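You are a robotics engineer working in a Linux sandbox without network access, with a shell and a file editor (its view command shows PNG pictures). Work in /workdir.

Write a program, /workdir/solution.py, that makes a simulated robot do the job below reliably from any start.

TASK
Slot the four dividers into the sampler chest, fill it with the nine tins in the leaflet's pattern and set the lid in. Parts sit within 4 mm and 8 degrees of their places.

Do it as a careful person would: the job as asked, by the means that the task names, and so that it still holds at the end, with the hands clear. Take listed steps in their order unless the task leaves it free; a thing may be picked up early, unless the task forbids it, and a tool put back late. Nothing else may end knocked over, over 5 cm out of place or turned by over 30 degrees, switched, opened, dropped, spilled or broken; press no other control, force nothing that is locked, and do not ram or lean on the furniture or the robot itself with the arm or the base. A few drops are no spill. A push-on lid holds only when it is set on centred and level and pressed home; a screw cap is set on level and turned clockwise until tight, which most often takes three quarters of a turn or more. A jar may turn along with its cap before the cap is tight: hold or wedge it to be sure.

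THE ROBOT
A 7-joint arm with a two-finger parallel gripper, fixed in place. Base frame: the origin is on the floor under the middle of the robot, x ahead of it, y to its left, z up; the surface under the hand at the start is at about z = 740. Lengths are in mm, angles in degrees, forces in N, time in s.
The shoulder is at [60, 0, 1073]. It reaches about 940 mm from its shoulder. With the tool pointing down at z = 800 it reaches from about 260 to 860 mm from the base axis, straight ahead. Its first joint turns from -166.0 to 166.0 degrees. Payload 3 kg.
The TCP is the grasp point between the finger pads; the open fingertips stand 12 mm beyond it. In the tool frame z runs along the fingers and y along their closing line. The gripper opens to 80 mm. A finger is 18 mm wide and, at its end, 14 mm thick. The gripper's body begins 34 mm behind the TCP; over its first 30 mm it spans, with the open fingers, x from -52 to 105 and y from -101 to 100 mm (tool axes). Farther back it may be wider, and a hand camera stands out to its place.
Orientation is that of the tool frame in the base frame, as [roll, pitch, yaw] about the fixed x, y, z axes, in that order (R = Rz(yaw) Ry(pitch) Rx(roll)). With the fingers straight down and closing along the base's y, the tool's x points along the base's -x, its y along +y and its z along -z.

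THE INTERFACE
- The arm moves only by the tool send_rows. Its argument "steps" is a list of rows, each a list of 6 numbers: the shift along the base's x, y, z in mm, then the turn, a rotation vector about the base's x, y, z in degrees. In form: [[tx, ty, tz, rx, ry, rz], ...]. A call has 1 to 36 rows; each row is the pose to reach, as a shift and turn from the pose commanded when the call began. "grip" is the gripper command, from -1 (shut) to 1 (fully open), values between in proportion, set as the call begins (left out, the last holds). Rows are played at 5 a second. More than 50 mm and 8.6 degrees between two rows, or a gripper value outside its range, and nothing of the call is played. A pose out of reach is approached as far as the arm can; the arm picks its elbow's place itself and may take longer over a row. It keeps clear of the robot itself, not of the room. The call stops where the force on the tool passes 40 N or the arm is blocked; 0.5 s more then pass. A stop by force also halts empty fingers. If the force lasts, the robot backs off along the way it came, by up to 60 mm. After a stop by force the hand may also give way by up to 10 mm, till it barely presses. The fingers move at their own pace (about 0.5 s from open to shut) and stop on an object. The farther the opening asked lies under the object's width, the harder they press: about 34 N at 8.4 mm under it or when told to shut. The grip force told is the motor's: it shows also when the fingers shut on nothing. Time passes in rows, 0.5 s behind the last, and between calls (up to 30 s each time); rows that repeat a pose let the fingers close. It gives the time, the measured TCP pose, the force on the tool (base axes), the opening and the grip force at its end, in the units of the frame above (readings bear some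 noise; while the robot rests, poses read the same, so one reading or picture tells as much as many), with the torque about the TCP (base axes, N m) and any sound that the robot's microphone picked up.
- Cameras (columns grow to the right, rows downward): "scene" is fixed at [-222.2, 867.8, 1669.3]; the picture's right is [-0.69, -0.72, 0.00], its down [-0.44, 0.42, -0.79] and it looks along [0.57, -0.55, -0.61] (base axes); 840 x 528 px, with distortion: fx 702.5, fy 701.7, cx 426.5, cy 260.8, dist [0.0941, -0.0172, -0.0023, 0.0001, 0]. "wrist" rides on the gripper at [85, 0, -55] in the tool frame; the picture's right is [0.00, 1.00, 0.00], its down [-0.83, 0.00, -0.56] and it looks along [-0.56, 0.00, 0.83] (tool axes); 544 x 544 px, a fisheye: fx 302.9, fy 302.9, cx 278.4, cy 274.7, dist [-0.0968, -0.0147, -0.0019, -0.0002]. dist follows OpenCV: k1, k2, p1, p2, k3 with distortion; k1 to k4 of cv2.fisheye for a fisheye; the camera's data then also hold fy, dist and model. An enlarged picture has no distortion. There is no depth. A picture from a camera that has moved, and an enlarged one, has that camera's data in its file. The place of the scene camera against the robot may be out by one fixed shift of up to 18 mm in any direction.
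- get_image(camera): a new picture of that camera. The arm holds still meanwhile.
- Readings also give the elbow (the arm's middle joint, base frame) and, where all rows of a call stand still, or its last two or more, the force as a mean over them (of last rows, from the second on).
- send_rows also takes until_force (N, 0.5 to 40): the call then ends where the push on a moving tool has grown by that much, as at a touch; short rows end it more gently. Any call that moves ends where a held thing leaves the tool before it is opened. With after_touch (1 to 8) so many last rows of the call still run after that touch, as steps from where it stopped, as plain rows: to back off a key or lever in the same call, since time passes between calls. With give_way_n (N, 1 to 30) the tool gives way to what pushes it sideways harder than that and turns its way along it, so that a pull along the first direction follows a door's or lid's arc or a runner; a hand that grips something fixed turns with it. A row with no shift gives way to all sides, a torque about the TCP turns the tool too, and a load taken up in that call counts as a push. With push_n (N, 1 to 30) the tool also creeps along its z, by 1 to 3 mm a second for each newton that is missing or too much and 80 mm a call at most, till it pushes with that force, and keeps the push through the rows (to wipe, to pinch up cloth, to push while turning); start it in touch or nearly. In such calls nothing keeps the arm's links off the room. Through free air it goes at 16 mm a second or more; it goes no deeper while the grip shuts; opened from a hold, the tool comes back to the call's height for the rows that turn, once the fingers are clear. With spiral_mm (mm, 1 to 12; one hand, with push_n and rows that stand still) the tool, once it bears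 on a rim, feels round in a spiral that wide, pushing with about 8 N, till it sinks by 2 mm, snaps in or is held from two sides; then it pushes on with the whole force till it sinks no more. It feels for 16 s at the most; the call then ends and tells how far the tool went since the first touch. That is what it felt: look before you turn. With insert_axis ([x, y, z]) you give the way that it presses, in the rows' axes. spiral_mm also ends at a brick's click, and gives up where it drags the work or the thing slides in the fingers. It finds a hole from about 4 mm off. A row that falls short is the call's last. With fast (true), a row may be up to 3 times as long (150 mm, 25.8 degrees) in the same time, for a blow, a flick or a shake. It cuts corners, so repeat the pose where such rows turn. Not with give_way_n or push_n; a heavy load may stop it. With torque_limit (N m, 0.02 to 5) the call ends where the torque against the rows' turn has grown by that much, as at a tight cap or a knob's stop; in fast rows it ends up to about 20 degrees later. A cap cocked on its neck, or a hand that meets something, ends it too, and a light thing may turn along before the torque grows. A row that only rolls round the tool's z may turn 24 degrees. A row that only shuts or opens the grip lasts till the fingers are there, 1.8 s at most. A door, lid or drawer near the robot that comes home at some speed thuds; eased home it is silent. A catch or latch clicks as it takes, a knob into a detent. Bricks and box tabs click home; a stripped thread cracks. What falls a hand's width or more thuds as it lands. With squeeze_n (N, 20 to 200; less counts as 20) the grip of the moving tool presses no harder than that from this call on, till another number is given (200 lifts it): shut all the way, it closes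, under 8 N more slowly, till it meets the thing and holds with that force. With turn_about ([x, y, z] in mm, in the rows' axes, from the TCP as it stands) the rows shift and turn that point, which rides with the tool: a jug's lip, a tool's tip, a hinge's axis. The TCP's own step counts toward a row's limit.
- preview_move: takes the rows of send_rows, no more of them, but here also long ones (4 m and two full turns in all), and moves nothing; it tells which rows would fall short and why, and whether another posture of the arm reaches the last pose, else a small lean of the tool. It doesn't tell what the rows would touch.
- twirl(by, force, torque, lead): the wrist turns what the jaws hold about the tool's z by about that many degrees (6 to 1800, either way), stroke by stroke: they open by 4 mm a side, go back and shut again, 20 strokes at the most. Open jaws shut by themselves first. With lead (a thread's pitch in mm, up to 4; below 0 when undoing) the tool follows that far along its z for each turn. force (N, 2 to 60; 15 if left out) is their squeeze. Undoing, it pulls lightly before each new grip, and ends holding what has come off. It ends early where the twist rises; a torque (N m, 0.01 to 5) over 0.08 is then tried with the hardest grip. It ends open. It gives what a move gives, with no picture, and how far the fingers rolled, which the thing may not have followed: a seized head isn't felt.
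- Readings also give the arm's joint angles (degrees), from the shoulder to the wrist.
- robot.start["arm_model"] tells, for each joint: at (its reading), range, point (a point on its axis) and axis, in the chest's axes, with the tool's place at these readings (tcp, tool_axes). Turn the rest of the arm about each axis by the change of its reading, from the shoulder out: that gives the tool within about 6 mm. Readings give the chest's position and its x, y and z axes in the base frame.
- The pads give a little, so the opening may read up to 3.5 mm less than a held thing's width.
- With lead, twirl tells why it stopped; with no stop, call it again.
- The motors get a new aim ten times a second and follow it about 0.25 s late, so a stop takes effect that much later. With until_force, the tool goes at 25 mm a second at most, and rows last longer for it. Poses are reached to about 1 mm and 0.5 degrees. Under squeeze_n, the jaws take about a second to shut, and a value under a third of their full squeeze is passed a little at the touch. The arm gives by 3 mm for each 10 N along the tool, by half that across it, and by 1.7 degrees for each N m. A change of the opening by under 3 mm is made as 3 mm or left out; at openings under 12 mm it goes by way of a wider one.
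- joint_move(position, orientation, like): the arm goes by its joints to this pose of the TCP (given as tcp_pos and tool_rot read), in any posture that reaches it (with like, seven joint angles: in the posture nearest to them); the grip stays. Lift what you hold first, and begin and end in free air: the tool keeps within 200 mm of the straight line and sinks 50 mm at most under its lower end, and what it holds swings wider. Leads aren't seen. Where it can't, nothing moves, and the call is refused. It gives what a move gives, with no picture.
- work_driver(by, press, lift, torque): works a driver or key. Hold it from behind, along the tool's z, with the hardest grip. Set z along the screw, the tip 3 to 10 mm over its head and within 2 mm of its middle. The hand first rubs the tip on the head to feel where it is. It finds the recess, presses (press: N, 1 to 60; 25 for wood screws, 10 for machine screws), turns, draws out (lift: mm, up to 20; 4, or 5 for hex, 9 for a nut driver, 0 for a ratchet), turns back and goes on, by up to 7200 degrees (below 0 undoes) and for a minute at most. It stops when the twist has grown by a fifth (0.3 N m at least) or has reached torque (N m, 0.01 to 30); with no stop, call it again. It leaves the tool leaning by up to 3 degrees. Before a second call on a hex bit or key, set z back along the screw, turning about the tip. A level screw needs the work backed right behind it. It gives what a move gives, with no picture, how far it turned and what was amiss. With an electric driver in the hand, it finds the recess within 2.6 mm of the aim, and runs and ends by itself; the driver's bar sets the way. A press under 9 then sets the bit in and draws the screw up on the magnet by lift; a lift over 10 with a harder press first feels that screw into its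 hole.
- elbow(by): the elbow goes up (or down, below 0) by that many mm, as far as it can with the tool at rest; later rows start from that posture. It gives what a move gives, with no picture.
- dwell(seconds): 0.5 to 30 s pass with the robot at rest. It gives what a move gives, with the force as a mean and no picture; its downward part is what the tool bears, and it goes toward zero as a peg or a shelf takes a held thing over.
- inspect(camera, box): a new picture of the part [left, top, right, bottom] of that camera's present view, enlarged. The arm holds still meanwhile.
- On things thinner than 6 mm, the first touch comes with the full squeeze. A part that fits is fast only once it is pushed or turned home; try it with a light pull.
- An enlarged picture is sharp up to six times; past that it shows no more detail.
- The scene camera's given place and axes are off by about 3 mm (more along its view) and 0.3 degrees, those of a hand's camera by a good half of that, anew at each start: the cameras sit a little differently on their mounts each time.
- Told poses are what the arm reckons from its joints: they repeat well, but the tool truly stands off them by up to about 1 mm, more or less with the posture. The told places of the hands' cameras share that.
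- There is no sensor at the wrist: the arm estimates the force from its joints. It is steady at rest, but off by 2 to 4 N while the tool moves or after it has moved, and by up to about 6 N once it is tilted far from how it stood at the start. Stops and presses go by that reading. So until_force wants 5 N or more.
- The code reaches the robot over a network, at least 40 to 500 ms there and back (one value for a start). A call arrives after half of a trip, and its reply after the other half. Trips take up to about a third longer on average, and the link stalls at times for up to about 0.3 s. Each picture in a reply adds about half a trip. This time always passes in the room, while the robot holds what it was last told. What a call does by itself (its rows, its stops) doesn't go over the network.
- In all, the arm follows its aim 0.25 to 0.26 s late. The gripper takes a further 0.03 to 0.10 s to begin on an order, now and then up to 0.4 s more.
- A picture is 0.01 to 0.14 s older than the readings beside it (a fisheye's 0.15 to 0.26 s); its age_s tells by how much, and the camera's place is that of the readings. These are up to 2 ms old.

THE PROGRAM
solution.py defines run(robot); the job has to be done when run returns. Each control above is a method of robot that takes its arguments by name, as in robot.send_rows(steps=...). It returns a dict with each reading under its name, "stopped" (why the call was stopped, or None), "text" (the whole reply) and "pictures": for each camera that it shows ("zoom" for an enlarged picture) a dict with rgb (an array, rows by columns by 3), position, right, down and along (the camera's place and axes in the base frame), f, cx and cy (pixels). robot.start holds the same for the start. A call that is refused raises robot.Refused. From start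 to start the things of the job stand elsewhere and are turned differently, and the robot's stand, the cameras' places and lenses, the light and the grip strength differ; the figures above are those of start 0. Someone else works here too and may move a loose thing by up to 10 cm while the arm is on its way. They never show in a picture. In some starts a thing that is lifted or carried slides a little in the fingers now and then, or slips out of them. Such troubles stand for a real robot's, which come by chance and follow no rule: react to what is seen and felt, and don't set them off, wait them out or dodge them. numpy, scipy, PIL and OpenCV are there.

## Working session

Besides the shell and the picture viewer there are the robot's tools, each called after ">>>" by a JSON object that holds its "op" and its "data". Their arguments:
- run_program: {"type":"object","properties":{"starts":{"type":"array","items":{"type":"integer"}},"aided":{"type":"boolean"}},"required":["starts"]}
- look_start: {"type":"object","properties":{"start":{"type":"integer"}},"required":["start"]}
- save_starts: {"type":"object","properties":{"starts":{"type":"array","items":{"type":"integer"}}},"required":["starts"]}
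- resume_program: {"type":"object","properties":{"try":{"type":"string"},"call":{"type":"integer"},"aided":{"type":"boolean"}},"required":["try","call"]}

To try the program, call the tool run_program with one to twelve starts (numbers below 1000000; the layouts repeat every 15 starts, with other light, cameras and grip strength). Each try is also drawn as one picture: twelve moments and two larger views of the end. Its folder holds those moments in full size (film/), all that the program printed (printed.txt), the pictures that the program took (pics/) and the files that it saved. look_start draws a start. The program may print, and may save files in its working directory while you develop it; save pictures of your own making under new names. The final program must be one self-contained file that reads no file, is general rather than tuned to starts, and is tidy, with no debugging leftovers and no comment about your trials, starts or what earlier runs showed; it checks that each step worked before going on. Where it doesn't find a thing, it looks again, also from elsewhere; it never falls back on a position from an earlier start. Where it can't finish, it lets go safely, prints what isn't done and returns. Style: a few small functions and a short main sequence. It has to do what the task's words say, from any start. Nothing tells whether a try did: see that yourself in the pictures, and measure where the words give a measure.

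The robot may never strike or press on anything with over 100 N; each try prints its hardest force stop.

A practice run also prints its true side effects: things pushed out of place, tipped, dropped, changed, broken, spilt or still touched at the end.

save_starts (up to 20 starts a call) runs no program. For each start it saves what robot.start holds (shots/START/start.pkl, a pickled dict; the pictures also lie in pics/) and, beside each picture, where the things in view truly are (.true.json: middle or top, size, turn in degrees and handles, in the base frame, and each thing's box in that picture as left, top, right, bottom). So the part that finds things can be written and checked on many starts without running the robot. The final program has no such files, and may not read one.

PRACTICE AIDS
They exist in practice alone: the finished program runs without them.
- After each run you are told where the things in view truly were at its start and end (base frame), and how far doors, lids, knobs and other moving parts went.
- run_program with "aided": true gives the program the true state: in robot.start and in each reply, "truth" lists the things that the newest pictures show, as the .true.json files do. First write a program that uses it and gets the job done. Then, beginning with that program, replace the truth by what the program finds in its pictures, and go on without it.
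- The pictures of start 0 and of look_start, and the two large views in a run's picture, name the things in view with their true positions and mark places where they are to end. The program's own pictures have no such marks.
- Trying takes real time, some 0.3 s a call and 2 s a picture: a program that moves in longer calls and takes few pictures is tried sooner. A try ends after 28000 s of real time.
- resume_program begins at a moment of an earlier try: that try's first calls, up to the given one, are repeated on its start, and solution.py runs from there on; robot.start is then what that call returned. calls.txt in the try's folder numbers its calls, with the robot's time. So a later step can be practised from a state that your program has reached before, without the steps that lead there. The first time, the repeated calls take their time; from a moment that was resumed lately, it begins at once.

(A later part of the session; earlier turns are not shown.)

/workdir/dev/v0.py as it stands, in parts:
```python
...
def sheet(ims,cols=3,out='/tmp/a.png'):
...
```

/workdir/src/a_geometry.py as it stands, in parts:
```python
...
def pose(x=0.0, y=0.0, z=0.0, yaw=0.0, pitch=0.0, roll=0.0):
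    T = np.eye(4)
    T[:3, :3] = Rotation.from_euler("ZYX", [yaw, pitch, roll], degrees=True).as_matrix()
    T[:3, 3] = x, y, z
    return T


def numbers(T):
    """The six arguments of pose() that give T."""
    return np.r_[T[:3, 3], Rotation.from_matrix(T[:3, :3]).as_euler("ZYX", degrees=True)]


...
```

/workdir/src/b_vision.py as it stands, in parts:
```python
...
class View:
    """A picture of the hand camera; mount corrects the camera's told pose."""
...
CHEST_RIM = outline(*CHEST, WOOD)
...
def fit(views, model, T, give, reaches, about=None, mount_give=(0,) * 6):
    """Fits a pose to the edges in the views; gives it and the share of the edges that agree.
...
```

```bash
cd /workdir; cat dev/base2.py; cat dev/v0.py; cat dev/t6.py; cat dev/t7.py; cat solution.py
```

```text
import numpy as np, cv2, pickle
from scipy.spatial.transform import Rotation as Rot
LOG=[]
FLIP=np.diag([-1.,1,-1])
AXIS=np.array([60.,0])
def pose(x=0,y=0,z=0,yaw=0,pitch=0,roll=0):
    T=np.eye(4); T[:3,:3]=Rot.from_euler('ZYX',[yaw,pitch,roll],degrees=True).as_matrix(); T[:3,3]=x,y,z; return T
def apply(T,P): return np.asarray(P,float)@T[:3,:3].T+T[:3,3]
def wrap(a,lo=-180): return (a-lo)%360+lo
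def polar(T):
    d=T[:2,3]-AXIS; az=np.degrees(np.arctan2(d[1],d[0])); yaw,pitch,roll=Rot.from_matrix(T[:3,:3]).as_euler('ZYX',degrees=True)
    return np.array([np.hypot(*d),az,T[2,3],wrap(yaw-az,-135),pitch,roll])
def unpolar(r,az,z,tw=0,pitch=0,roll=0):
    return pose(60+r*np.cos(np.radians(az)),r*np.sin(np.radians(az)),z,az+tw,pitch,roll)
class Arm:
    def __init__(s,robot):
        s.robot=robot; s.take(robot.start); s.aim=s.T.copy(); s.lens=robot.start['pictures']['wrist']
    def take(s,r):
        s.r=r; s.T=np.eye(4); s.T[:3,3]=r['tcp_pos']; s.T[:3,:3]=Rot.from_euler('xyz',r['tool_rot'],degrees=True).as_matrix()@FLIP; return r
    def play(s,poses,**kw):
        for i in range(0,len(poses),36):
            part=poses[i:i+36]
            rows=[[*map(float,P[:3,3]-s.aim[:3,3]),*map(float,Rot.from_matrix(P[:3,:3]@s.aim[:3,:3].T).as_rotvec(degrees=True))] for P in part]
            r=s.take(s.robot.send_rows(steps=rows,**kw)); s.aim=part[-1]
            print('go',s.aim[:3,3].round(1),'err',(s.T-s.aim)[:3,3].round(1),Rot.from_matrix(s.T[:3,:3]@s.aim[:3,:3].T).as_rotvec(degrees=True).round(2),'F',r['wrist_force'],'gap',r['finger_gap'],r['gripper_force'],'t',r['time'],r['stopped'] or '',[(k,v) for k,v in r.items() if k not in KNOWN])
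            if r['stopped']: s.aim=s.T.copy(); break
        return r
    def go(s,T,step=40,hold=0,**kw):
        a,b=polar(s.aim),polar(T); d=b-a
        n=int(np.ceil(max(1e-3,np.linalg.norm([d[0],np.radians(d[1])*max(a[0],b[0]),d[2]])/step,np.linalg.norm([d[1]+d[3],d[4],d[5]])/8)))
        return s.play([unpolar(*(a+d*k/n)) for k in range(1,n+1)]+[T]*hold,**kw)
    def grip(s,gap,**kw): return s.play([s.aim],grip=gap/40-1,**kw)
    def fish(s,pts):
        c=s.lens
        C=np.array([[0,1,0],[.827,0,.5621],[.5621,0,-.827]])
        q=(apply(np.linalg.inv(s.T),np.atleast_2d(pts))-[-85,0,55])@C.T
        r=np.hypot(q[:,0],q[:,1]); t=np.arctan2(r,q[:,2]); k=c['dist']
        td=t*(1+k[0]*t**2+k[1]*t**4+k[2]*t**6+k[3]*t**8)
        return q[:,:2]*(c['f']*td/r)[:,None]+[c['cx'],c['cy']]
    def zoom(s,pts,tag):
        uv=s.fish(pts); box=np.clip(np.r_[uv.min(0),uv.max(0)],0,544)
        r=s.robot.inspect(camera='wrist',box=[int(b) for b in box])
        z=r['pictures']['zoom']; LOG.append((tag,s.T,r.get('truth'),z,s.r['finger_gap'])); return z
    def full(s,tag,cam='wrist'):
        r=s.robot.get_image(camera=cam); LOG.append((tag,s.T,r.get('truth'),r['pictures'][cam],s.r['finger_gap'])); return r
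KNOWN=['stopped', 'text', 'time', 'tcp_pos', 'tool_rot', 'wrist_force', 'torque', 'finger_gap', 'gripper_force', 'joint angles', 'elbow', "joints allow a turn about the tool's z of", 'chest position', 'chest axes', 'pictures','truth']
def save(): pickle.dump(LOG,open('log.pkl','wb'))
def rect(T,a,b,z): return apply(T,[[i*a/2,j*b/2,z] for i in(-1,0,1) for j in(-1,0,1)])
import numpy as np, cv2, pickle
from scipy.spatial.transform import Rotation as Rot
from scipy.optimize import least_squares
from scipy.ndimage import gaussian_filter1d
def pose(x=0,y=0,z=0,yaw=0,pitch=0,roll=0):
    T=np.eye(4); T[:3,:3]=Rot.from_euler('ZYX',[yaw,pitch,roll],degrees=True).as_matrix(); T[:3,3]=x,y,z; return T
def apply(T,P): return np.asarray(P,float)@T[:3,:3].T+T[:3,3]
class View:
    def __init__(s,p):
        s.p=p; s.rgb=p['rgb']; s.told=np.eye(4)
        s.told[:3,:3]=Rot.from_matrix(np.array([p['right'],p['down'],p['along']]).T).as_matrix(); s.told[:3,3]=p['position']; s.fix=np.eye(4)
        s.log=np.log(s.rgb.astype(np.float32)+8)
    def project(s,P,fix=None):
        q=apply(np.linalg.inv(s.told@(s.fix if fix is None else fix)),P); p=s.p
        xy=q[...,:2]/np.maximum(q[...,2:],1e-3)
        if p.get('model')=='fisheye':
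            r=np.maximum(np.hypot(xy[...,0],xy[...,1]),1e-9); t=np.arctan(r); k=p['dist']
            xy=xy*(t*(1+k[0]*t**2+k[1]*t**4+k[2]*t**6+k[3]*t**8)/r)[...,None]
        elif 'dist' in p:
            k=p['dist'];x,y=xy[...,0],xy[...,1];r2=x*x+y*y;g=1+k[0]*r2+k[1]*r2**2+k[4]*r2**3
            xy=np.stack([x*g+2*k[2]*x*y+k[3]*(r2+2*x*x),y*g+k[2]*(r2+2*y*y)+2*k[3]*x*y],-1)
        return xy*[p['f'],p.get('fy',p['f'])]+[p['cx'],p['cy']]
    def sample(s,im,uv):
        uv=uv.astype(np.float32); return cv2.remap(im,uv[...,0],uv[...,1],cv2.INTER_LINEAR)
    def ortho(s,T,x,y,res):
        X,Y=np.meshgrid(np.arange(x[0],x[1],res),np.arange(y[0],y[1],res))
        return s.sample(s.rgb,s.project(apply(T,np.stack([X,Y,0*X],-1))))
def outline(a,b,z,sign=1,step=4,trim=6):
    P=[];N=[]
    for s in(-1,1):
        for x in np.arange(-a/2+trim,a/2-trim+.01,step): P.append([x,s*b/2,z]);N.append([0,s*sign,0])
        for y in np.arange(-b/2+trim,b/2-trim+.01,step): P.append([s*a/2,y,z]);N.append([s*sign,0,0])
    return np.array(P,float),np.array(N,float)
def measure(v,T,P,N,reach,ch=(1,0,0)):
    t=np.linspace(-reach,reach,41)
    uv=v.project(apply(T,P[:,None]+t[:,None]*N[:,None]))
    pr=v.sample(v.log,uv)@np.array(ch,np.float32)
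    g=-gaussian_filter1d(pr,1.5,axis=1,order=1,mode='nearest')
    k=np.clip(g.argmax(1),1,39); i=np.arange(len(P))
    a,b,c=g[i,k-1],g[i,k],g[i,k+1]
    d=t[k]+np.clip((a-c)/(2*(a-2*b+c)-1e-9),-1,1)*(t[1]-t[0])
    ok=(uv.min((1,2))>1)&(uv.max((1,2))<542)&(k>2)&(k<38)&(b>0.008)
    p0=v.project(apply(T,P+d[:,None]*N)); tg=v.project(apply(T,P+d[:,None]*N+0.1*np.cross(N,[0,0,1])))-p0
    n=np.c_[tg[:,1],-tg[:,0]]; n/=np.linalg.norm(n,axis=1)[:,None]
    return ok,p0,n,d
def panel(v,T,xr,yr,title='',W=520):
    res=max(xr[1]-xr[0],yr[1]-yr[0])/W
    im=v.ortho(T,xr,yr,res); im=np.ascontiguousarray(np.clip(im*(200/max(np.percentile(im,99),1)),0,255).astype(np.uint8))
    st=1 if res<0.1 else 2 if res<.2 else 5
    for x in range(int(np.ceil(xr[0]/st))*st,int(xr[1]),st):
        u=int(round((x-xr[0])/res)); big=x%(5*st)==0
        cv2.line(im,(u,0),(u,12 if big else 6),(255,255,255))
        if big: cv2.putText(im,str(x),(u-8,24),0,.4,(255,255,255)); im[::4,min(u,im.shape[1]-1)]=(0,255,255)
    for y in range(int(np.ceil(yr[0]/st))*st,int(yr[1]),st):
        u=int(round((y-yr[0])/res)); big=y%(5*st)==0
        cv2.line(im,(0,u),(12 if big else 6,u),(255,255,255))
        if big: cv2.putText(im,str(y),(14,u+4),0,.4,(255,255,255)); im[min(u,im.shape[0]-1),::4]=(0,255,255)
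    cv2.putText(im,title,(60,45),0,.5,(255,255,0))
    return im
def sheet(ims,cols=3,out='/tmp/a.png'):
    rows=[ims[i:i+cols] for i in range(0,len(ims),cols)]; w=max(i.shape[1] for i in ims)
    out_=[]
    for r in rows:
        M=np.zeros((max(i.shape[0] for i in r)+2,(w+2)*cols,3),np.uint8)
        for k,i in enumerate(r): M[:i.shape[0],k*(w+2):k*(w+2)+i.shape[1]]=i
        out_.append(M)
    cv2.imwrite(out,np.vstack(out_)[...,::-1])
import sys,glob,pickle,time
exec(open('../src/a_geometry.py').read()+open('../src/b_vision.py').read())
from v0 import sheet
def wrap(a,p=180): return (a+p/2)%p-p/2
ims=[]
for f in sorted(glob.glob('../runs/004*/log.pkl')):
    L=pickle.load(open(f,'rb')); V=[View(l[3],np.eye(4)) for l in L[:3]]
    tr={tuple(t['centre']):t for l in L for t in l[2]}
    F=radial(640,bearing(L[1][1][:3,3]),TABLE); t0=time.time()
    def rep(name,T,s):
        t=min((t for t in tr.values() if name in t['name']),key=lambda t:np.hypot(*(T[:2,3]-t['centre'][:2])))
        return f"{name} {s:.2f} {(T[:2,3]-t['centre'][:2]).round(0)} {wrap(numbers(T)[3]-t['yaw']):.1f}"
    o=[]
    T,s=match(V,CHEST_BAND,F,300,560,2,range(0,180,3)); o.append(rep('sampler chest',T,s))
    T,s=fit(V,CHEST_RIM,T,(5,5,0,3,0,0),(6,3)); o.append(rep('sampler chest',T,s)[13:])
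    T,s=match(V,LID_FRAME,F,300,560,2,range(0,180,3)); o.append(rep('lid',T,s))
    R=np.concatenate([moved(pose(0,y,RACK_FLOOR),divider_model(sz,WOOD)) for y,sz in RACK_SLOTS])
    T,s=match(V,R,F,300,560,2,range(0,360,3)); T,s2=fit(V,R,T,(5,5,0,3,0,0),(6,3)); o.append(rep('long',T@pose(0,60),s)+f' {s2:.2f}')
    S=sheet_model(); foot=S[S[:,0,2]<1]
    P=raster(F,400,620,4)
    im=np.stack([columns(V,P,c,(12,25,38,50)) for c in('red','green','yellow')]+[columns(V,P,'brown',(20,45,70,95,120))],-1)
    im=np.clip(im@np.array([[255,0,0],[0,255,0],[255,255,0],[90,90,160]]),0,255).astype(np.uint8); ims.append(np.ascontiguousarray(im.transpose(1,0,2)[::-1,::-1]))
    print(f[-16:-8],' | '.join(o),round(time.time()-t0,1))
sheet(ims,4)
import sys,glob,pickle,time
exec(open('../src/a_geometry.py').read()+open('../src/b_vision.py').read())
from v0 import sheet
def find_leaflet(views, area):
    table = table_tone(views)
    inside = lattice(np.linspace(-195, 195, 6), np.linspace(-135, 135, 4), [0])
    beside = lattice((-230, 230), (-135, -45, 45), [0])
    front = lattice(np.linspace(-195, 195, 6), [-20], [0])
    probes = np.r_[apply(SHEET_FACE, np.r_[inside, beside]), front]
    weights = np.r_[np.ones(len(inside)), -1.5 * np.ones(len(beside) + len(front))]
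    spots = raster(area @ pose(200), 300, 400, 20).reshape(-1, 1, 3)
    best = (-np.inf, None)
    for yaw in numbers(area)[3] - 90 + np.arange(-60, 61, 6):
        points = spots + apply(pose(yaw=yaw), probes)
        scores = sum((view.sees(points) & has_colour(view.sample(points), table, "white")) @ weights
                     for view in views)
        if scores.max() > best[0]:
            best = scores.max(), pose(*spots[scores.argmax(), 0], yaw)
    return fit(views, SHEET_BORDER, best[1], (15, 15, 0, 5, 0, 0), (25, 12, 6))
ims=[]
for f in sorted(glob.glob('../runs/004*/log.pkl')):
    L=pickle.load(open(f,'rb')); V=[View(l[3],np.eye(4)) for l in L[:3]]
    F=radial(640,bearing(L[1][1][:3,3]),TABLE); t0=time.time()
    T,s=find_leaflet(V,F); print(numbers(T).round(1),round(s,2),round(time.time()-t0,1))
    P=raster(T@SHEET_FACE,220,160,1.1)
    ims.append(np.clip(np.exp(V[1].sample(P))-8,0,255).astype(np.uint8)[::-1])
    tab=table_tone(V)
    c=apply(T@SHEET_FACE@pose(103,-103),lattice((-27,0,27),(-22,0,22),[0])[:,None]+lattice((-8,0,8),(-7,7),[0]))
    x=np.median(V[1].sample(c)-tab,1); print((x[:,[0,2]]-x[:,[1]]).round(2).tolist())
sheet(ims,4)
import numpy as np, cv2, pickle
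from scipy.spatial.transform import Rotation as Rot
LOG=[]
FLIP=np.diag([-1.,1,-1])
AXIS=np.array([60.,0])
def pose(x=0,y=0,z=0,yaw=0,pitch=0,roll=0):
    T=np.eye(4); T[:3,:3]=Rot.from_euler('ZYX',[yaw,pitch,roll],degrees=True).as_matrix(); T[:3,3]=x,y,z; return T
def apply(T,P): return np.asarray(P,float)@T[:3,:3].T+T[:3,3]
def wrap(a,lo=-180): return (a-lo)%360+lo
def polar(T):
    d=T[:2,3]-AXIS; az=np.degrees(np.arctan2(d[1],d[0])); yaw,pitch,roll=Rot.from_matrix(T[:3,:3]).as_euler('ZYX',degrees=True)
    return np.array([np.hypot(*d),az,T[2,3],wrap(yaw-az,-135),pitch,roll])
def unpolar(r,az,z,tw=0,pitch=0,roll=0):
    return pose(60+r*np.cos(np.radians(az)),r*np.sin(np.radians(az)),z,az+tw,pitch,roll)
class Arm:
    def __init__(s,robot):
        s.robot=robot; s.take(robot.start); s.aim=s.T.copy(); s.lens=robot.start['pictures']['wrist']
    def take(s,r):
        s.r=r; s.T=np.eye(4); s.T[:3,3]=r['tcp_pos']; s.T[:3,:3]=Rot.from_euler('xyz',r['tool_rot'],degrees=True).as_matrix()@FLIP; return r
    def play(s,poses,**kw):
        for i in range(0,len(poses),36):
            part=poses[i:i+36]
            rows=[[*map(float,P[:3,3]-s.aim[:3,3]),*map(float,Rot.from_matrix(P[:3,:3]@s.aim[:3,:3].T).as_rotvec(degrees=True))] for P in part]
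            r=s.take(s.robot.send_rows(steps=rows,**kw)); s.aim=part[-1]
            print('go',s.aim[:3,3].round(1),'err',(s.T-s.aim)[:3,3].round(1),Rot.from_matrix(s.T[:3,:3]@s.aim[:3,:3].T).as_rotvec(degrees=True).round(2),'F',r['wrist_force'],'gap',r['finger_gap'],r['gripper_force'],'t',r['time'],r['stopped'] or '',[(k,v) for k,v in r.items() if k not in KNOWN])
            if r['stopped']: s.aim=s.T.copy(); break
        return r
    def go(s,T,step=40,hold=0,**kw):
        a,b=polar(s.aim),polar(T); d=b-a
        n=int(np.ceil(max(1e-3,np.linalg.norm([d[0],np.radians(d[1])*max(a[0],b[0]),d[2]])/step,np.linalg.norm([d[1]+d[3],d[4],d[5]])/8)))
        return s.play([unpolar(*(a+d*k/n)) for k in range(1,n+1)]+[T]*hold,**kw)
    def grip(s,gap,**kw): return s.play([s.aim],grip=gap/40-1,**kw)
    def fish(s,pts):
        c=s.lens
        C=np.array([[0,1,0],[.827,0,.5621],[.5621,0,-.827]])
        q=(apply(np.linalg.inv(s.T),np.atleast_2d(pts))-[-85,0,55])@C.T
        r=np.hypot(q[:,0],q[:,1]); t=np.arctan2(r,q[:,2]); k=c['dist']
        td=t*(1+k[0]*t**2+k[1]*t**4+k[2]*t**6+k[3]*t**8)
        return q[:,:2]*(c['f']*td/r)[:,None]+[c['cx'],c['cy']]
    def zoom(s,pts,tag):
        uv=s.fish(pts); box=np.clip(np.r_[uv.min(0),uv.max(0)],0,544)
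        r=s.robot.inspect(camera='wrist',box=[int(b) for b in box])
        z=r['pictures']['zoom']; LOG.append((tag,s.T,r.get('truth'),z,s.r['finger_gap'])); return z
    def full(s,tag,cam='wrist'):
        r=s.robot.get_image(camera=cam); LOG.append((tag,s.T,r.get('truth'),r['pictures'][cam],s.r['finger_gap'])); return r
KNOWN=['stopped', 'text', 'time', 'tcp_pos', 'tool_rot', 'wrist_force', 'torque', 'finger_gap', 'gripper_force', 'joint angles', 'elbow', "joints allow a turn about the tool's z of", 'chest position', 'chest axes', 'pictures','truth']
def save(): pickle.dump(LOG,open('log.pkl','wb'))
def rect(T,a,b,z): return apply(T,[[i*a/2,j*b/2,z] for i in(-1,0,1) for j in(-1,0,1)])
def up(T,h): T=T.copy(); T[2,3]+=h; return T
def best(Ts): return min(Ts,key=lambda T:abs(polar(T)[3]))
def run(robot):
    a=Arm(robot)
    C=pose(589.3,198.6,740,-81.85); R=pose(517,431,740,-91.4)
    jobs=[(20.3,pose(0,23.25,0),173),(60.6,pose(0,-23.25,0),173),(-20.3,pose(28.25,0,0,90),143),(-60.5,pose(-28.25,0,0,90),143)]
    for y,S,L in jobs:
        print('DIVIDER',y)
        G=best([R@pose(0,y,58,k) for k in(0,180)])
        a.go(up(G,110),grip=24/40-1); a.go(up(G,40),hold=1); a.zoom(rect(G,L+20,30,0),'pre')
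        a.go(G,step=10,until_force=10); a.grip(0); a.full('held0'); a.zoom(rect(G@pose(-50),85,14,2),'held0')
        a.go(up(G,20),step=10); a.go(up(G,90))
        P=best([C@S@pose(0,0,56,k) for k in(0,180)])
        a.go(up(P,90)); a.go(up(P,76),hold=1); a.full('held1'); a.zoom(rect(a.T@pose(-50),85,14,2),'held1'); a.zoom(rect(C,200,170,72),'chest')
        a.go(up(P,50),step=3,until_force=10); a.go(up(P,20),step=4,until_force=10); a.go(up(P,-3),step=3,until_force=8)
        a.grip(20); a.go(up(P,80),hold=1); a.zoom(rect(C,200,170,72),'after')
    tins=[t for t in robot.start['truth'] if 'tin' in t['name']]
    for k,t in enumerate(tins):
        print('TIN',k)
        T=pose(*t['centre'][:2],740,t['yaw']); q=90*(k%2)
        G=best([T@pose(0,0,60,j+q) for j in(0,180)])
        a.go(up(G,110),grip=1); a.go(up(G,55),hold=1); a.zoom(rect(T,80,80,50),'tin')
        a.go(G,step=10,until_force=10); a.grip(0); a.zoom(rect(T,60,60,58),'tinheld0')
        a.go(up(G,100))
        P=best([C@pose((k%3-1)*56.5,(k//3-1)*46.5,66,j+q) for j in(0,180)])
        a.go(up(P,94)); a.go(up(P,74),hold=1); a.zoom(rect(a.T,60,60,-2),'tinheld1'); a.full('tinheld1')
        a.go(up(P,20),step=4,until_force=10); a.grip((50 if q else 40)+8); a.go(up(P,80),hold=1); a.zoom(rect(C,200,170,72),'after')
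    T=pose(725.1,471.2,740,-46.3)
    G=T@pose(0,0,26,90); a.go(up(a.aim,30)); a.go(up(G,120),grip=0.2); a.go(G,step=15,until_force=10); a.grip(0); a.full('lid0'); a.go(up(G,140)); 
    P=best([C@pose(0,0,66+26,j) for j in(90,270)]); a.go(up(P,70)); a.go(up(P,30),hold=1); a.full('lid1'); a.go(up(P,-3),step=2,until_force=8); a.grip(50); a.go(up(P,80),hold=1);a.zoom(rect(C,200,170,72),'after')
    save()
```

```bash
cd /workdir; cat runs/005_start0/printed.txt | cut -c1-220 | head -60; ls runs/005_start0 runs/005_start0/film; python3 -c "
import json;d=json.load(open('shots/0/pics/'+sorted(__import__('os').listdir('shots/0/pics'))[2]));print(json.dumps(d)[:3000])"; ls shots/0/pics
```

```text
DIVIDER 20.3
go [537.3 430.5 908. ] err [-0.1  0.7  0.4] [ 0.1 -0.1 -0. ] F [1.1, -1.0, 0.0] gap 24.4 0.0 t 3.1  []
go [537.3 430.5 838. ] err [ 0.  -0.1  0. ] [ 0.1 -0.1 -0. ] F [1.1, -1.4, -0.2] gap 24.4 0.1 t 4.4  []
go [537.3 430.5 798. ] err [-0.1 -0.4 -0.1] [ 0.2  -0.11 -0.1 ] F [1.4, -2.1, 0.4] gap 24.4 0.1 t 7.2  []
go [537.3 430.5 798. ] err [-0.1 -0.4  0.1] [ 0.1 -0.1 -0.1] F [1.4, -2.1, 0.3] gap 2.5 33.9 t 8.4  [('mean force', [1.41, -1.97, 0.41])]
go [537.3 430.5 818. ] err [-0.2 -0.7  0. ] [ 0.1 -0.1 -0.1] F [1.9, -0.7, -1.0] gap 2.5 33.9 t 10.3  []
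go [537.3 430.5 888. ] err [-0.5 -0.5 -0.2] [ 0.1 -0.1 -0.1] F [0.9, -1.8, 1.3] gap 2.5 33.7 t 11.5  []
go [612.3 201.9 886. ] err [ 0.2 -0.4  0. ] [-0.1  -0.01 -0.25] F [1.6, -0.6, 0.8] gap 2.5 33.7 t 13.8  []
go [612.3 201.9 872. ] err [-0.2 -0.3  0.4] [-0.2  -0.03 -0.25] F [0.9, -0.7, 0.3] gap 2.5 33.6 t 14.9  []
go [612.3 201.9 846. ] err [-0.3  0.1 -0.3] [-0.2  -0.03 -0.25] F [2.4, -2.1, 0.7] gap 2.5 34.4 t 18.6  []
go [612.3 201.9 816. ] err [-0.  -0.3  0.2] [-0.2  -0.03 -0.25] F [0.3, -1.1, 0.8] gap 2.5 34.1 t 21.0  []
go [612.3 201.9 793. ] err [ 0.4 -0.2  2.1] [ 0.1   0.01 -0.25] F [-1.4, -2.5, 5.4] gap 2.5 34.0 t 23.4  []
go [612.3 201.9 793. ] err [ 0.3 -0.4  0.1] [ 0.   -0.   -0.25] F [0.0, -2.0, 2.0] gap 20.5 0.0 t 24.5  [('mean force', [-0.58, -1.95, 3.08])]
go [612.3 201.9 876. ] err [-0.3 -0.6  0.3] [ 0.1   0.01 -0.25] F [0.7, -0.8, 0.9] gap 20.5 0.0 t 26.1  []
DIVIDER 60.6
go [577.6 429.5 908. ] err [-0.5  0.2 -0.1] [-0.1  0.1 -0.1] F [1.1, -1.6, 1.5] gap 24.6 0.1 t 28.7  []
go [577.6 429.5 838. ] err [-0.3 -0.1  0.6] [0.  0.1 0.1] F [0.2, -2.2, 0.7] gap 24.6 0.0 t 30.1  []
go [577.6 429.5 798. ] err [-0.3 -0.2  0.4] [0.  0.1 0.1] F [0.9, -0.7, -0.6] gap 24.6 0.1 t 32.9  []
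go [577.6 429.5 798. ] err [-0.2 -0.2  0.6] [0.  0.1 0.1] F [0.9, -0.8, -0.4] gap 2.5 33.4 t 34.0  [('mean force', [0.83, -0.71, -0.57])]
go [577.6 429.5 818. ] err [-0.3 -0.3 -0.4] [0.  0.1 0.1] F [1.4, -0.5, -0.2] gap 2.5 33.8 t 35.9  []
go [577.6 429.5 888. ] err [-0.5 -0.2  0.1] [0.  0.1 0.1] F [1.8, -1.5, 0.4] gap 2.5 34.3 t 37.1  []
go [566.3 195.3 886. ] err [-0.9  0.2 -0.4] [-0.14  0.28  0.05] F [-0.5, 0.2, 0.9] gap 2.5 33.6 t 39.2  []
go [566.3 195.3 872. ] err [ 0.  -0.3  0. ] [ 0.23 -0.17 -0.05] F [0.5, -0.6, -1.0] gap 2.5 34.1 t 40.4  []
go [566.3 195.3 846. ] err [ 0.  -0.7  0.2] [ 0.23 -0.17 -0.05] F [1.2, -0.8, -0.4] gap 2.5 34.3 t 44.1  []
go [566.3 195.3 816. ] err [ 0.6 -0.2  0.6] [ 0.11 -0.08 -0.05] F [1.2, -1.3, 1.4] gap 2.5 34.4 t 46.5  []
go [566.3 195.3 793. ] err [0.4 0.2 2.2] [ 0.11 -0.08 -0.05] F [0.0, -2.1, 6.8] gap 2.5 34.0 t 48.9  []
go [566.3 195.3 793. ] err [0.4 0.2 2.2] [ 0.21 -0.07 -0.05] F [1.3, -1.9, 2.2] gap 20.5 0.0 t 50.5  [('mean force', [1.14, -2.03, 2.1])]
go [566.3 195.3 876. ] err [-0.5 -0.2  0.2] [ 0.21 -0.07 -0.05] F [0.2, -1.3, 2.1] gap 20.5 0.1 t 52.0  []
DIVIDER -20.3
go [496.7 431.5 908. ] err [-0.   0.5  0. ] [-0.01 -0.3   0.  ] F [-0.1, -0.4, -0.3] gap 24.6 0.1 t 54.6  []
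go [496.7 431.5 838. ] err [-0.2 -0.3 -0.3] [-0.1 -0.1  0. ] F [1.2, 0.1, 1.0] gap 24.6 0.0 t 55.9  []
go [496.7 431.5 798. ] err [-0.  -0.4  0.2] [-0.1 -0.2  0. ] F [0.9, -0.5, 2.0] gap 24.6 0.0 t 58.7  []
go [496.7 431.5 798. ] err [ 0.1 -0.5  0.3] [-0.1 -0.2  0. ] F [1.0, -0.6, 1.9] gap 2.5 33.9 t 59.9  [('mean force', [0.96, -0.53, 1.85])]
go [496.7 431.5 818. ] err [-0.2 -0.8 -0.2] [-0.1 -0.1  0. ] F [1.6, -0.8, -0.6] gap 2.5 34.2 t 61.8  []
go [496.7 431.5 888. ] err [-0.4 -0.6 -0.1] [-0.1 -0.1  0. ] F [1.6, -1.8, -1.5] gap 2.5 34.3 t 63.0  []
go [593.3 170.6 886. ] err [-0.6 -0.3 -0.1] [-0.1  -0.01  0.25] F [0.8, -0.7, 0.8] gap 2.5 33.9 t 66.0  []
go [593.3 170.6 872. ] err [ 0.3 -0.3 -0.2] [-0.11  0.08  0.15] F [-0.4, -0.8, -0.1] gap 2.5 34.4 t 67.2  []
go [593.3 170.6 846. ] err [0.3 0.2 0.4] [-0.11  0.08  0.15] F [0.8, -1.1, 0.8] gap 2.5 34.6 t 70.9  []
go [593.3 170.6 816. ] err [ 0.3 -0.5  0.1] [-0.11  0.08  0.15] F [-0.7, -0.5, 1.5] gap 2.5 34.6 t 73.3  []
go [593.3 170.6 793. ] err [ 0.6 -0.   2.2] [-0.11  0.08  0.15] F [0.0, -1.9, 5.7] gap 2.5 34.3 t 75.7  []
go [593.3 170.6 793. ] err [ 0.6 -0.   2.2] [-0.11  0.08  0.15] F [0.8, -1.4, 2.2] gap 19.6 0.0 t 77.3  [('mean force', [0.8, -1.41, 2.17])]
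go [593.3 170.6 876. ] err [-0.4 -0.  -0.3] [-0.1  -0.01  0.15] F [0.5, -0.9, 1.4] gap 19.6 0.0 t 78.9  []
DIVIDER -60.5
go [456.5 432.5 908. ] err [-0.2 -0.2  0.5] [-0.11 -0.3   0.  ] F [1.2, -1.3, 0.8] gap 23.7 0.1 t 82.3  []
go [456.5 432.5 838. ] err [ 0.2 -0.1  0.1] [-0.01 -0.3  -0.2 ] F [0.8, -2.3, 0.8] gap 23.7 0.0 t 83.7  []
go [456.5 432.5 798. ] err [-0.1 -0.4 -0.2] [-0.01 -0.3  -0.2 ] F [1.3, -1.0, 2.3] gap 23.7 0.0 t 86.6  []
go [456.5 432.5 798. ] err [ 0.1 -0.4  0. ] [-0.01 -0.3  -0.2 ] F [1.6, -0.8, 2.4] gap 2.5 34.0 t 87.7  [('mean force', [1.32, -0.82, 2.27])]
go [456.5 432.5 818. ] err [-0.4 -0.4 -0.2] [-0.01 -0.3  -0.2 ] F [1.5, -1.4, 0.9] gap 2.5 34.4 t 89.7  []
go [456.5 432.5 888. ] err [-0.  -0.1 -0.2] [-0.01 -0.2  -0.2 ] F [1.0, -0.6, 0.3] gap 2.5 33.7 t 90.8  []
go [585.3 226.6 886. ] err [ 0.  -0.6  0.5] [ 0.01 -0.1  -0.05] F [1.1, -0.5, 1.3] gap 2.5 34.0 t 93.8  []
go [585.3 226.6 872. ] err [0.1 0.  0.5] [-0.18 -0.13  0.05] F [1.3, -1.3, 0.6] gap 2.5 33.8 t 95.0  []
go [585.3 226.6 846. ] err [ 0.3 -0.3  0.2] [-0.18 -0.13  0.05] F [0.2, -1.2, 0.3] gap 2.5 34.0 t 98.8  []
go [585.3 226.6 816. ] err [0.1 0.1 0.5] [-0.18 -0.13  0.05] F [1.5, -2.0, 1.0] gap 2.5 33.8 t 101.2  []
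go [585.3 226.6 793. ] err [ 0.  -0.5  2. ] [-0.18 -0.13  0.05] F [-1.6, -1.2, 4.3] gap 2.5 33.6 t 103.5  []
go [585.3 226.6 793. ] err [-0.1 -0.6  1.9] [-0.18 -0.13  0.05] F [-0.1, -0.8, 0.7] gap 19.6 0.1 t 104.9  [('mean force', [-0.06, -0.89, 0.69])]
go [585.3 226.6 876. ] err [0.1 0.2 0.5] [-0.18 -0.13  0.05] F [0.3, -1.0, -0.3] gap 19.6 0.1 t 106.5  []
TIN 0
go [768.  95. 910.] err [ 0.1 -0.1  0.1] [ 0.01  0.1  -0.1 ] F [0.8, -1.1, 0.4] gap 80.0 0.2 t 109.0  []
go [768.  95. 855.] err [ 0.  -0.4 -0.5] [-0.1   0.01 -0.2 ] F [1.1, -1.3, 1.2] gap 80.0 0.0 t 110.4  []
go [768.  95. 800.] err [ 0.  -0.1  0.4] [-0.1   0.01 -0.2 ] F [-0.8, -0.7, 1.8] gap 80.0 0.0 t 113.8  []
runs/005_start0:
calls.txt
film
film.png
log.pkl
pics
printed.txt
solution.py

runs/005_start0/film:
00_0s.png
01_21s.png
02_47s.png
03_66s.png
04_84s.png
05_107s.png
06_127s.png
07_166s.png
08_198s.png
09_232s.png
10_289s.png
11_339s.png
{"time_s": 0.0, "things": [{"name": "sampler chest", "centre": [590.0, 199.0, 776.0], "size": [185.0, 155.0, 72.0], "yaw": -82.0, "tilt": 0, "foot_top_z": [740.0, 812.0], "box": [321, 240, 445, 348]}, {"name": "long divider", "centre": [537.0, 431.0, 774.0], "size": [173.0, 3.0, 52.0], "yaw": -92.0, "tilt": 0, "foot_top_z": [748.0, 800.0], "box": [256, 331, 344, 402]}, {"name": "short divider", "centre": [457.0, 433.0, 774.0], "size": [143.0, 3.0, 52.0], "yaw": -92.0, "tilt": 0, "foot_top_z": [748.0, 800.0], "box": [291, 360, 366, 425]}, {"name": "long divider", "centre": [577.0, 429.0, 774.0], "size": [173.0, 3.0, 52.0], "yaw": -92.0, "tilt": 0, "foot_top_z": [748.0, 800.0], "box": [243, 320, 331, 389]}, {"name": "short divider", "centre": [497.0, 432.0, 774.0], "size": [143.0, 3.0, 52.0], "yaw": -92.0, "tilt": 0, "foot_top_z": [748.0, 800.0], "box": [277, 347, 352,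 411]}, {"name": "sampler tin", "centre": [768.0, 95.0, 769.0], "size": [50.0, 40.0, 58.0], "yaw": -6.0, "tilt": 0, "foot_top_z": [740.0, 798.0], "box": [353, 215, 379, 252]}, {"name": "sampler tin", "centre": [451.0, -35.0, 769.0], "size": [50.0, 40.0, 58.0], "yaw": 129.0, "tilt": 0, "foot_top_z": [740.0, 798.0], "box": [506, 255, 528, 293]}, {"name": "sampler tin", "centre": [576.0, -282.0, 769.0], "size": [50.0, 40.0, 58.0], "yaw": -25.0, "tilt": 0, "foot_top_z": [740.0, 798.0], "box": [534, 186, 558, 220]}, {"name": "sampler tin", "centre": [581.0, -112.0, 769.0], "size": [50.0, 40.0, 58.0], "yaw": -23.0, "tilt": 0, "foot_top_z": [740.0, 798.0], "box": [482, 214, 507, 249]}, {"name": "sampler tin", "centre": [657.0, -43.0, 769.0], "size": [50.0, 40.0, 58.0], "yaw": -166.0, "tilt": 0, "foot_top_z": [740.0, 798.0], "box": [434, 212, 461, 247]}, {"name": "sampler tin", "centre": [552.0, -198.0, 769.0], "size": [50.0, 40.0, 58.0], "yaw": -74.0, "tilt": 0, "foot_top_z": [740.0, 798.0], "box": [517, 204, 543, 240]}, {"name": "sampler tin", "centre": [688.0, -268.0, 769.0], "size": [50.0, 40.0, 58.0], "yaw": -114.0, "tilt": 0, "foot_top_z": [740.0, 798.0], "box": [492, 171, 518, 202]}, {"name": "sampler tin", "centre": [565.0, 37.0, 769.0], "size": [50.0, 40.0, 58.0], "yaw": -142.0, "tilt": 0, "foot_top_z": [740.0, 798.0], "box": [439, 246, 465, 281]}, {"name": "sampler tin", "centre": [749.0, -122.0, 769.0], "size": [50.0, 40.0, 58.0], "yaw": -150.0, "tilt": 0, "foot_top_z": [740.0, 798.0], "box": [431, 184, 456, 215]}, {"name": "chest lid", "centre": [725.0, 471.0, 755.0], "size": [173.0, 143.0, 30.0], "yaw": -47.0, "tilt": 0, "foot_top_z": [740.0, 770.0], "box": [174, 303, 275, 372]}]}
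000_scene.json
000_scene.png
000_scene.true.json
000_wrist.json
000_wrist.png
000_wrist.true.json
```

View /workdir/start0/pics/000_scene.png

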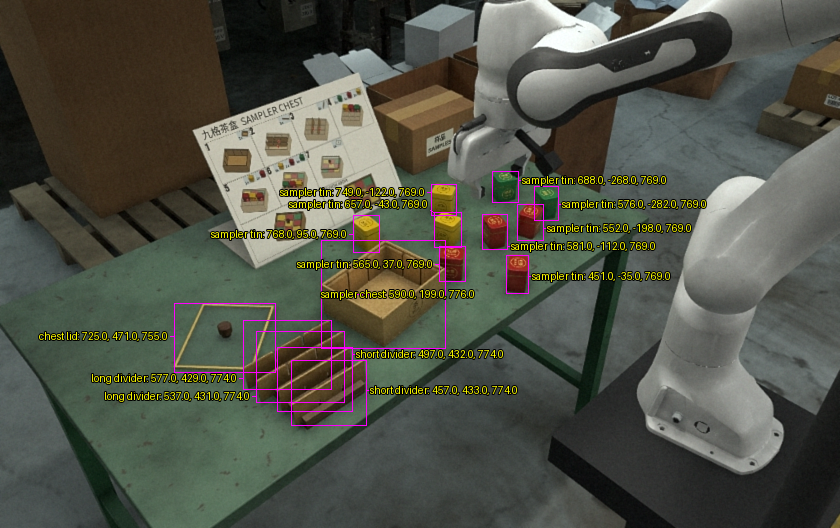

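View /workdir/runs/005_start0/film.png

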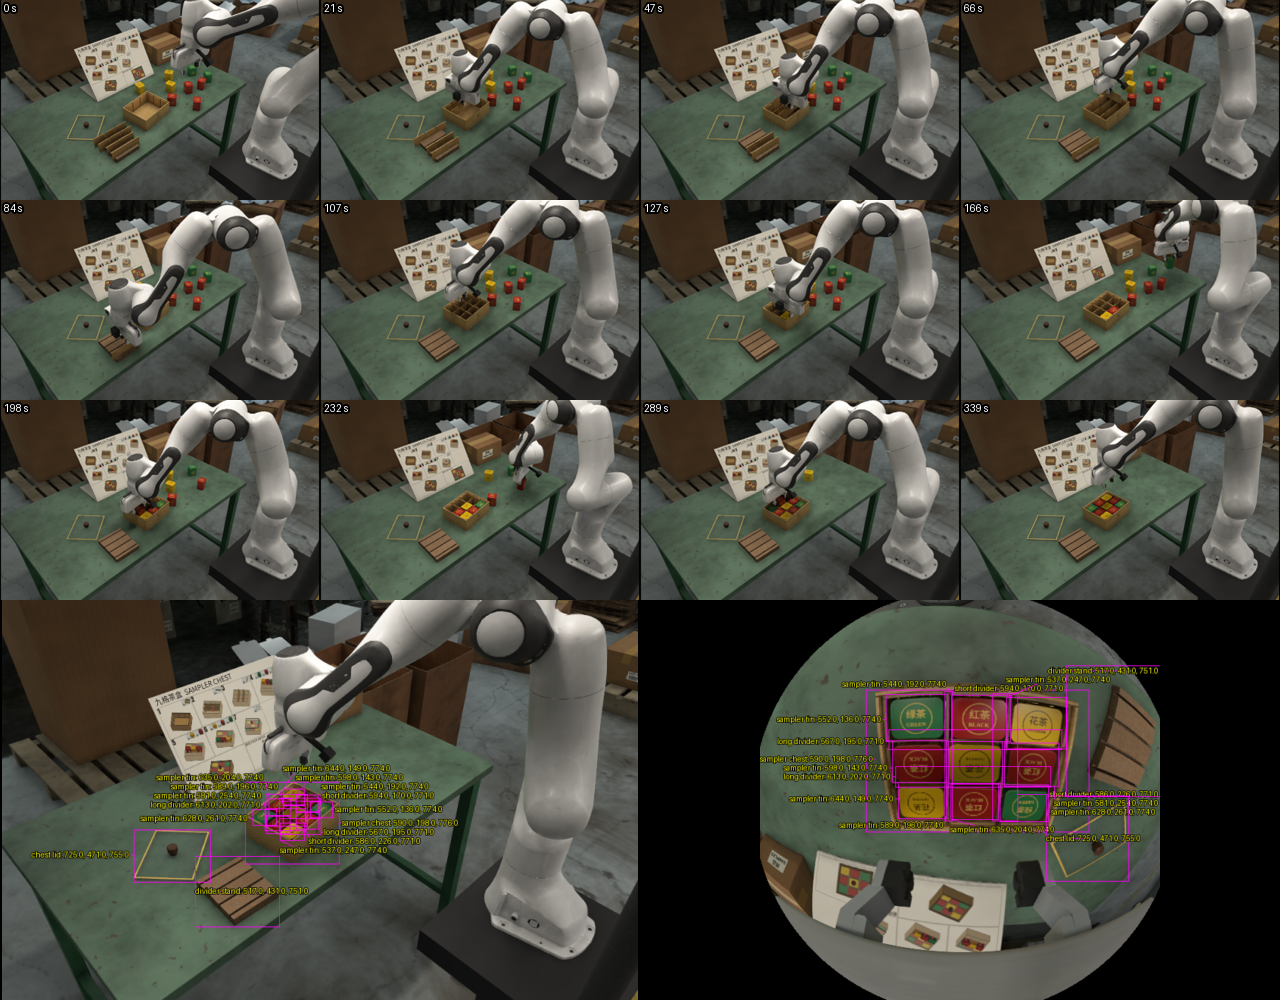

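```bash
cd /workdir/dev; cat > t8.py <<'EOF'
import sys,glob,pickle,time
exec(open('../src/a_geometry.py').read()+open('../src/b_vision.py').read())
from v0 import sheet
np.set_printoptions(suppress=True,linewidth=200)
L=pickle.load(open('../runs/003_start0/log.pkl','rb'))
print([(l[0],np.round(l[1]).tolist(),round(l[3]['f'])) for l in L])
V=[View(l[3],np.eye(4)) for l in L if l[0].startswith('chest') and l[3].get('model')!='fisheye']
print(len(V))
t0=time.time()
T,s=fit(V,CHEST_RIM,pose(591,197,740,-81),(5,5,0,3,0,0),(6,3,1.5,0.8),mount_give=(2,2,3,.3,.3,.3))
print(numbers(T).round(2),s,numbers(V[0].mount).round(2),time.time()-t0)
M=V[0].mount
L=pickle.load(open('../runs/005_start0/log.pkl','rb'))
for l in L:
    if l[0] in('chest','after'):
        T,s=fit([View(l[3],M)],CHEST_RIM,pose(591,197,740,-81),(5,5,0,3,0,0),(4,2,1))
        print(l[0],numbers(l[1]).round(0),round(l[3]['f']),numbers(T).round(2)[[0,1,3]],round(s,2))
ims=[l[3]['rgb'] for l in L if l[0] in('held1',)][:4]+[l[3]['rgb'] for l in L if l[0] in('tinheld1',)][:4]
sheet([cv2.resize(i,(400,400),interpolation=cv2.INTER_AREA) for i in ims],4)
EOF
python3 t8.py
```

```text
[('top8', [674.0, 211.0, 950.0], 303), ('top8', [674.0, 211.0, 950.0], 127), ('part0', [674.0, 211.0, 950.0], 282), ('part1', [674.0, 211.0, 950.0], 654), ('part2', [674.0, 211.0, 950.0], 1153), ('part3', [674.0, 211.0, 950.0], 571), ('part4', [674.0, 211.0, 950.0], 940), ('part5', [674.0, 211.0, 950.0], 1315), ('part6', [674.0, 211.0, 950.0], 280), ('part7', [674.0, 211.0, 950.0], 665), ('part8', [674.0, 211.0, 950.0], 1166), ('low8', [590.0, 199.0, 880.0], 303), ('low8', [590.0, 199.0, 880.0], 244), ('groove8', [590.0, 199.0, 880.0], 2029), ('top98', [578.0, 283.0, 950.0], 303), ('top98', [578.0, 283.0, 950.0], 127), ('low98', [590.0, 199.0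, 881.0], 303), ('low98', [590.0, 199.0, 881.0], 257), ('groove98', [590.0, 199.0, 881.0], 2029), ('top188', [506.0, 187.0, 950.0], 303), ('top188', [506.0, 187.0, 950.0], 127), ('low188', [590.0, 199.0, 880.0], 303), ('low188', [590.0, 199.0, 880.0], 241), ('top-82', [601.0, 115.0, 949.0], 303), ('top-82', [601.0, 115.0, 949.0], 127), ('low-82', [590.0, 199.0, 881.0], 303), ('low-82', [590.0, 199.0, 881.0], 253), ('rack-2', [517.0, 431.0, 900.0], 303), ('rack-2', [517.0, 431.0, 900.0], 345), ('notch', [517.0, 431.0, 900.0], 2029), ('end', [517.0, 431.0, 900.0], 1400), ('end', [517.0, 431.0, 900.0], 1332), ('rack88', [516.0, 432.0, 900.0], 303), ('rack88', [516.0, 432.0, 900.0], 375), ('lid', [680.0, 440.0, 880.0], 303), ('lid', [680.0, 440.0, 880.0], 547), ('knob', [680.0, 440.0, 880.0], 2029), ('tin', [581.0, -112.0, 860.0], 303), ('tin', [581.0, -112.0, 860.0], 973)]
0Traceback (most recent call last):
  File "/workdir/dev/t8.py", line 10, in <module>
    T,s=fit(V,CHEST_RIM,pose(591,197,740,-81),(5,5,0,3,0,0),(6,3,1.5,0.8),mount_give=(2,2,3,.3,.3,.3))
        ~~~^^^^^^^^^^^^^^^^^^^^^^^^^^^^^^^^^^^^^^^^^^^^^^^^^^^^^^^^^^^^^^^^^^^^^^^^^^^^^^^^^^^^^^^^^^^
  File "<string>", line 250, in fit
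IndexError: list index out of range
```

View /tmp/a.png

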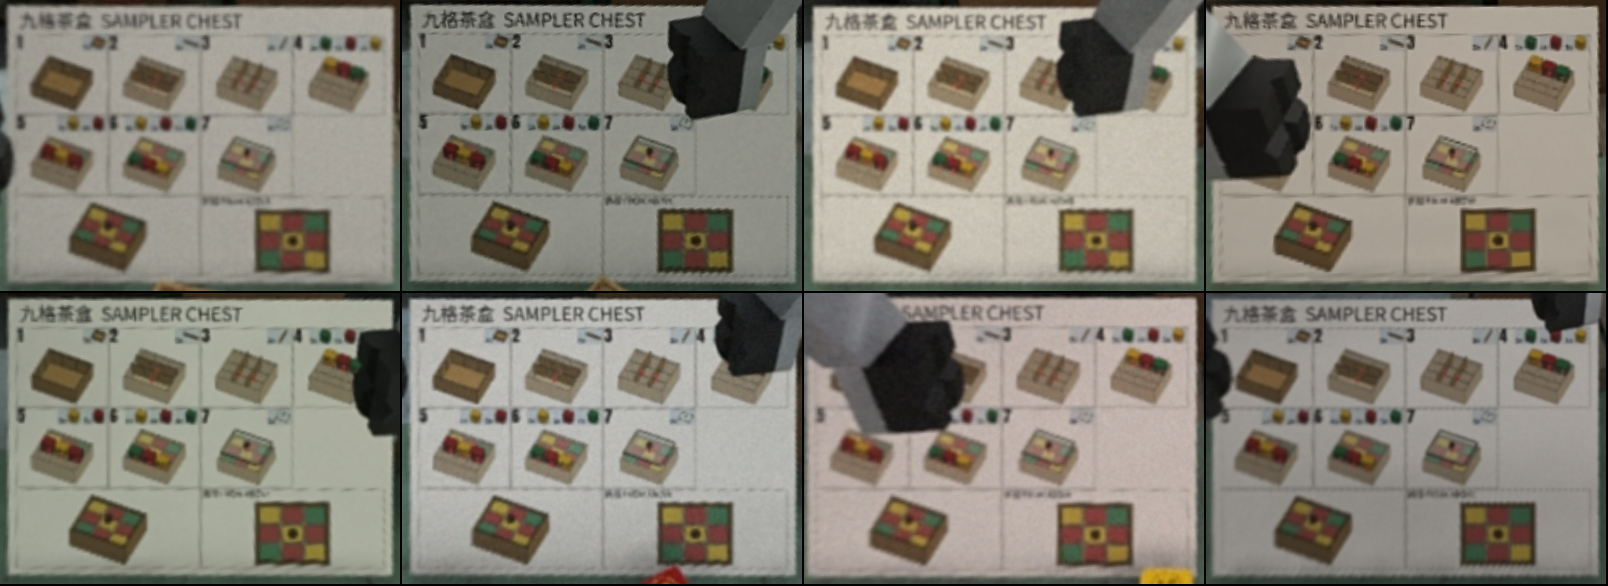

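```bash
cd /workdir/dev; cat > t8.py <<'EOF'
import sys,glob,pickle,time
exec(open('../src/a_geometry.py').read()+open('../src/b_vision.py').read())
from v0 import sheet
np.set_printoptions(suppress=True,linewidth=200)
L=pickle.load(open('../runs/003_start0/log.pkl','rb'))
for name,sel in (('lowzoom',lambda l:l[0].startswith('low') and l[3].get('model')!='fisheye'),('lowfish',lambda l:l[0].startswith('low') and l[3].get('model')=='fisheye'),('topfish',lambda l:l[0].startswith('top') and l[3].get('model')=='fisheye'),('allfish',lambda l:l[0][:3] in('top','low') and l[3].get('model')=='fisheye')):
    V=[View(l[3],np.eye(4)) for l in L if sel(l)]
    t0=time.time()
    T,s=fit(V,CHEST_RIM,pose(591,197,740,-81),(5,5,0,3,0,0),(6,3,1.5,1),mount_give=(2,2,3,.3,.3,.3))
    print(name,len(V),numbers(T).round(2),s,numbers(V[0].mount).round(2),time.time()-t0)
M=V[0].mount
L=pickle.load(open('../runs/005_start0/log.pkl','rb'))
for l in L:
    if l[0] in('chest','after','held1','tinheld1','lid1'):
        if l[0][-1]=='1' and l[3].get('model')!='fisheye': continue
        T,s=fit([View(l[3],M)],CHEST_RIM,pose(591,197,740,-81),(5,5,0,3,0,0),(4,2,1))
        print(l[0],numbers(l[1]).round(0),round(l[3]['f']),numbers(T).round(2)[[0,1,3]],round(s,2))
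ims=[l[3]['rgb'] for l in L if l[0] in('held1',)][:4]+[l[3]['rgb'] for l in L if l[0] in('tinheld1',)][:4]
sheet([cv2.resize(i,(400,400),interpolation=cv2.INTER_AREA) for i in ims],4)
EOF
python3 t8.py
```

```text
lowzoom 4 [589.42 198.63 740.   -82.01   0.     0.  ] 0.8611111111111112 [0.09 0.42 1.99 0.01 0.1  0.15] 0.1157984733581543
lowfish 4 [589.43 198.71 740.   -81.97   0.     0.  ] 0.8113425925925926 [ 0.39  0.36  1.96 -0.07  0.05  0.09] 0.14109182357788086
topfish 4 [589.51 198.74 740.   -82.14   0.     0.  ] 0.848605577689243 [ 0.93  0.68  2.03 -0.02 -0.12  0.17] 0.14504313468933105
allfish 8 [589.46 198.72 740.   -82.08   0.     0.  ] 0.8218923933209648 [ 0.57  0.43  1.93 -0.01 -0.01  0.11] 0.27744269371032715
held1 [612. 202. 872.  98.   0.   0.] 303 [589.65 198.72 -82.11] 0.65
chest [612. 202. 872.  98.   0.   0.] 186 [589.35 198.69 -82.14] 0.62
after [612. 201. 876.  98.  -0.  -0.] 188 [589.1  198.51 -82.01] 0.81
held1 [566. 195. 872.  98.  -0.  -0.] 303 [589.44 198.69 -82.01] 0.83
chest [566. 195. 872.  98.  -0.  -0.] 186 [589.45 198.55 -81.99] 0.84
after [566. 195. 876.  98.  -0.  -0.] 189 [589.67 198.53 -81.79] 0.87
held1 [594. 170. 872.   8.   0.  -0.] 303 [589.35 199.21 -81.9 ] 0.5
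chest [594. 170. 872.   8.   0.  -0.] 185 [589.65 199.46 -81.83] 0.55
after [593. 171. 876.   8.   0.  -0.] 223 [589.84 198.83 -81.65] 0.61
held1 [585. 227. 872.   8.  -0.  -0.] 303 [589.31 198.59 -81.49] 0.65
chest [585. 227. 872.   8.  -0.  -0.] 184 [589.67 198.58 -81.38] 0.59
after [585. 227. 876.   8.  -0.  -0.] 187 [589.61 198.24 -81.47] 0.66
tinheld1 [535. 248. 880.  98.  -0.   0.] 303 [590.22 198.36 -81.73] 0.77
after [535. 247. 886.  98.  -0.   0.] 199 [589.7  198.74 -81.67] 0.98
tinheld1 [543. 192. 880.   8.  -0.   0.] 303 [588.95 198.26 -81.74] 0.53
after [544. 192. 886.   8.  -0.   0.] 326 [590.19 198.57 -81.7 ] 0.82
tinheld1 [551. 136. 880.  98.   0.   0.] 303 [589.88 197.28 -81.53] 0.48
after [552. 136. 886.  98.   0.  -0.] 357 [589.55 198.62 -81.64] 0.86
tinheld1 [582. 254. 880.   8.   0.  -0.] 303 [589.64 198.28 -81.59] 0.62
after [581. 254. 886.   8.   0.  -0.] 203 [589.99 198.42 -81.61] 0.64
tinheld1 [589. 198. 880.  98.   0.   0.] 303 [589.69 198.44 -81.72] 0.77
after [589. 198. 887.  98.   0.   0.] 274 [589.82 198.26 -81.67] 0.78
tinheld1 [598. 143. 881.   8.   0.   0.] 303 [589.3  198.47 -81.76] 0.58
after [597. 142. 886.   8.   0.   0.] 203 [589.99 199.04 -81.65] 0.56
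tinheld1 [627. 261. 880.  98.  -0.  -0.] 303 [589.7  198.01 -81.63] 0.68
after [627. 261. 886.  98.   0.   0.] 197 [589.52 198.31 -81.64] 0.98
tinheld1 [635. 205. 880.   8.   0.   0.] 303 [589.94 198.82 -81.64] 0.77
after [635. 204. 886.   8.   0.   0.] 127 [589.74 198.62 -81.66] 0.67
tinheld1 [644. 149. 880.  98.  -0.  -0.] 303 [589.95 196.96 -81.69] 0.52
after [643. 149. 887.  98.  -0.  -0.] 360 [589.69 197.26 -81.62] 0.8
lid1 [586. 186. 893.  10.  -0.   0.] 303 [589.5  198.6  -81.68] 0.66
after [586. 186. 944.  10.  -0.   0.] 407 [589.66 198.56 -81.66] 0.96
```

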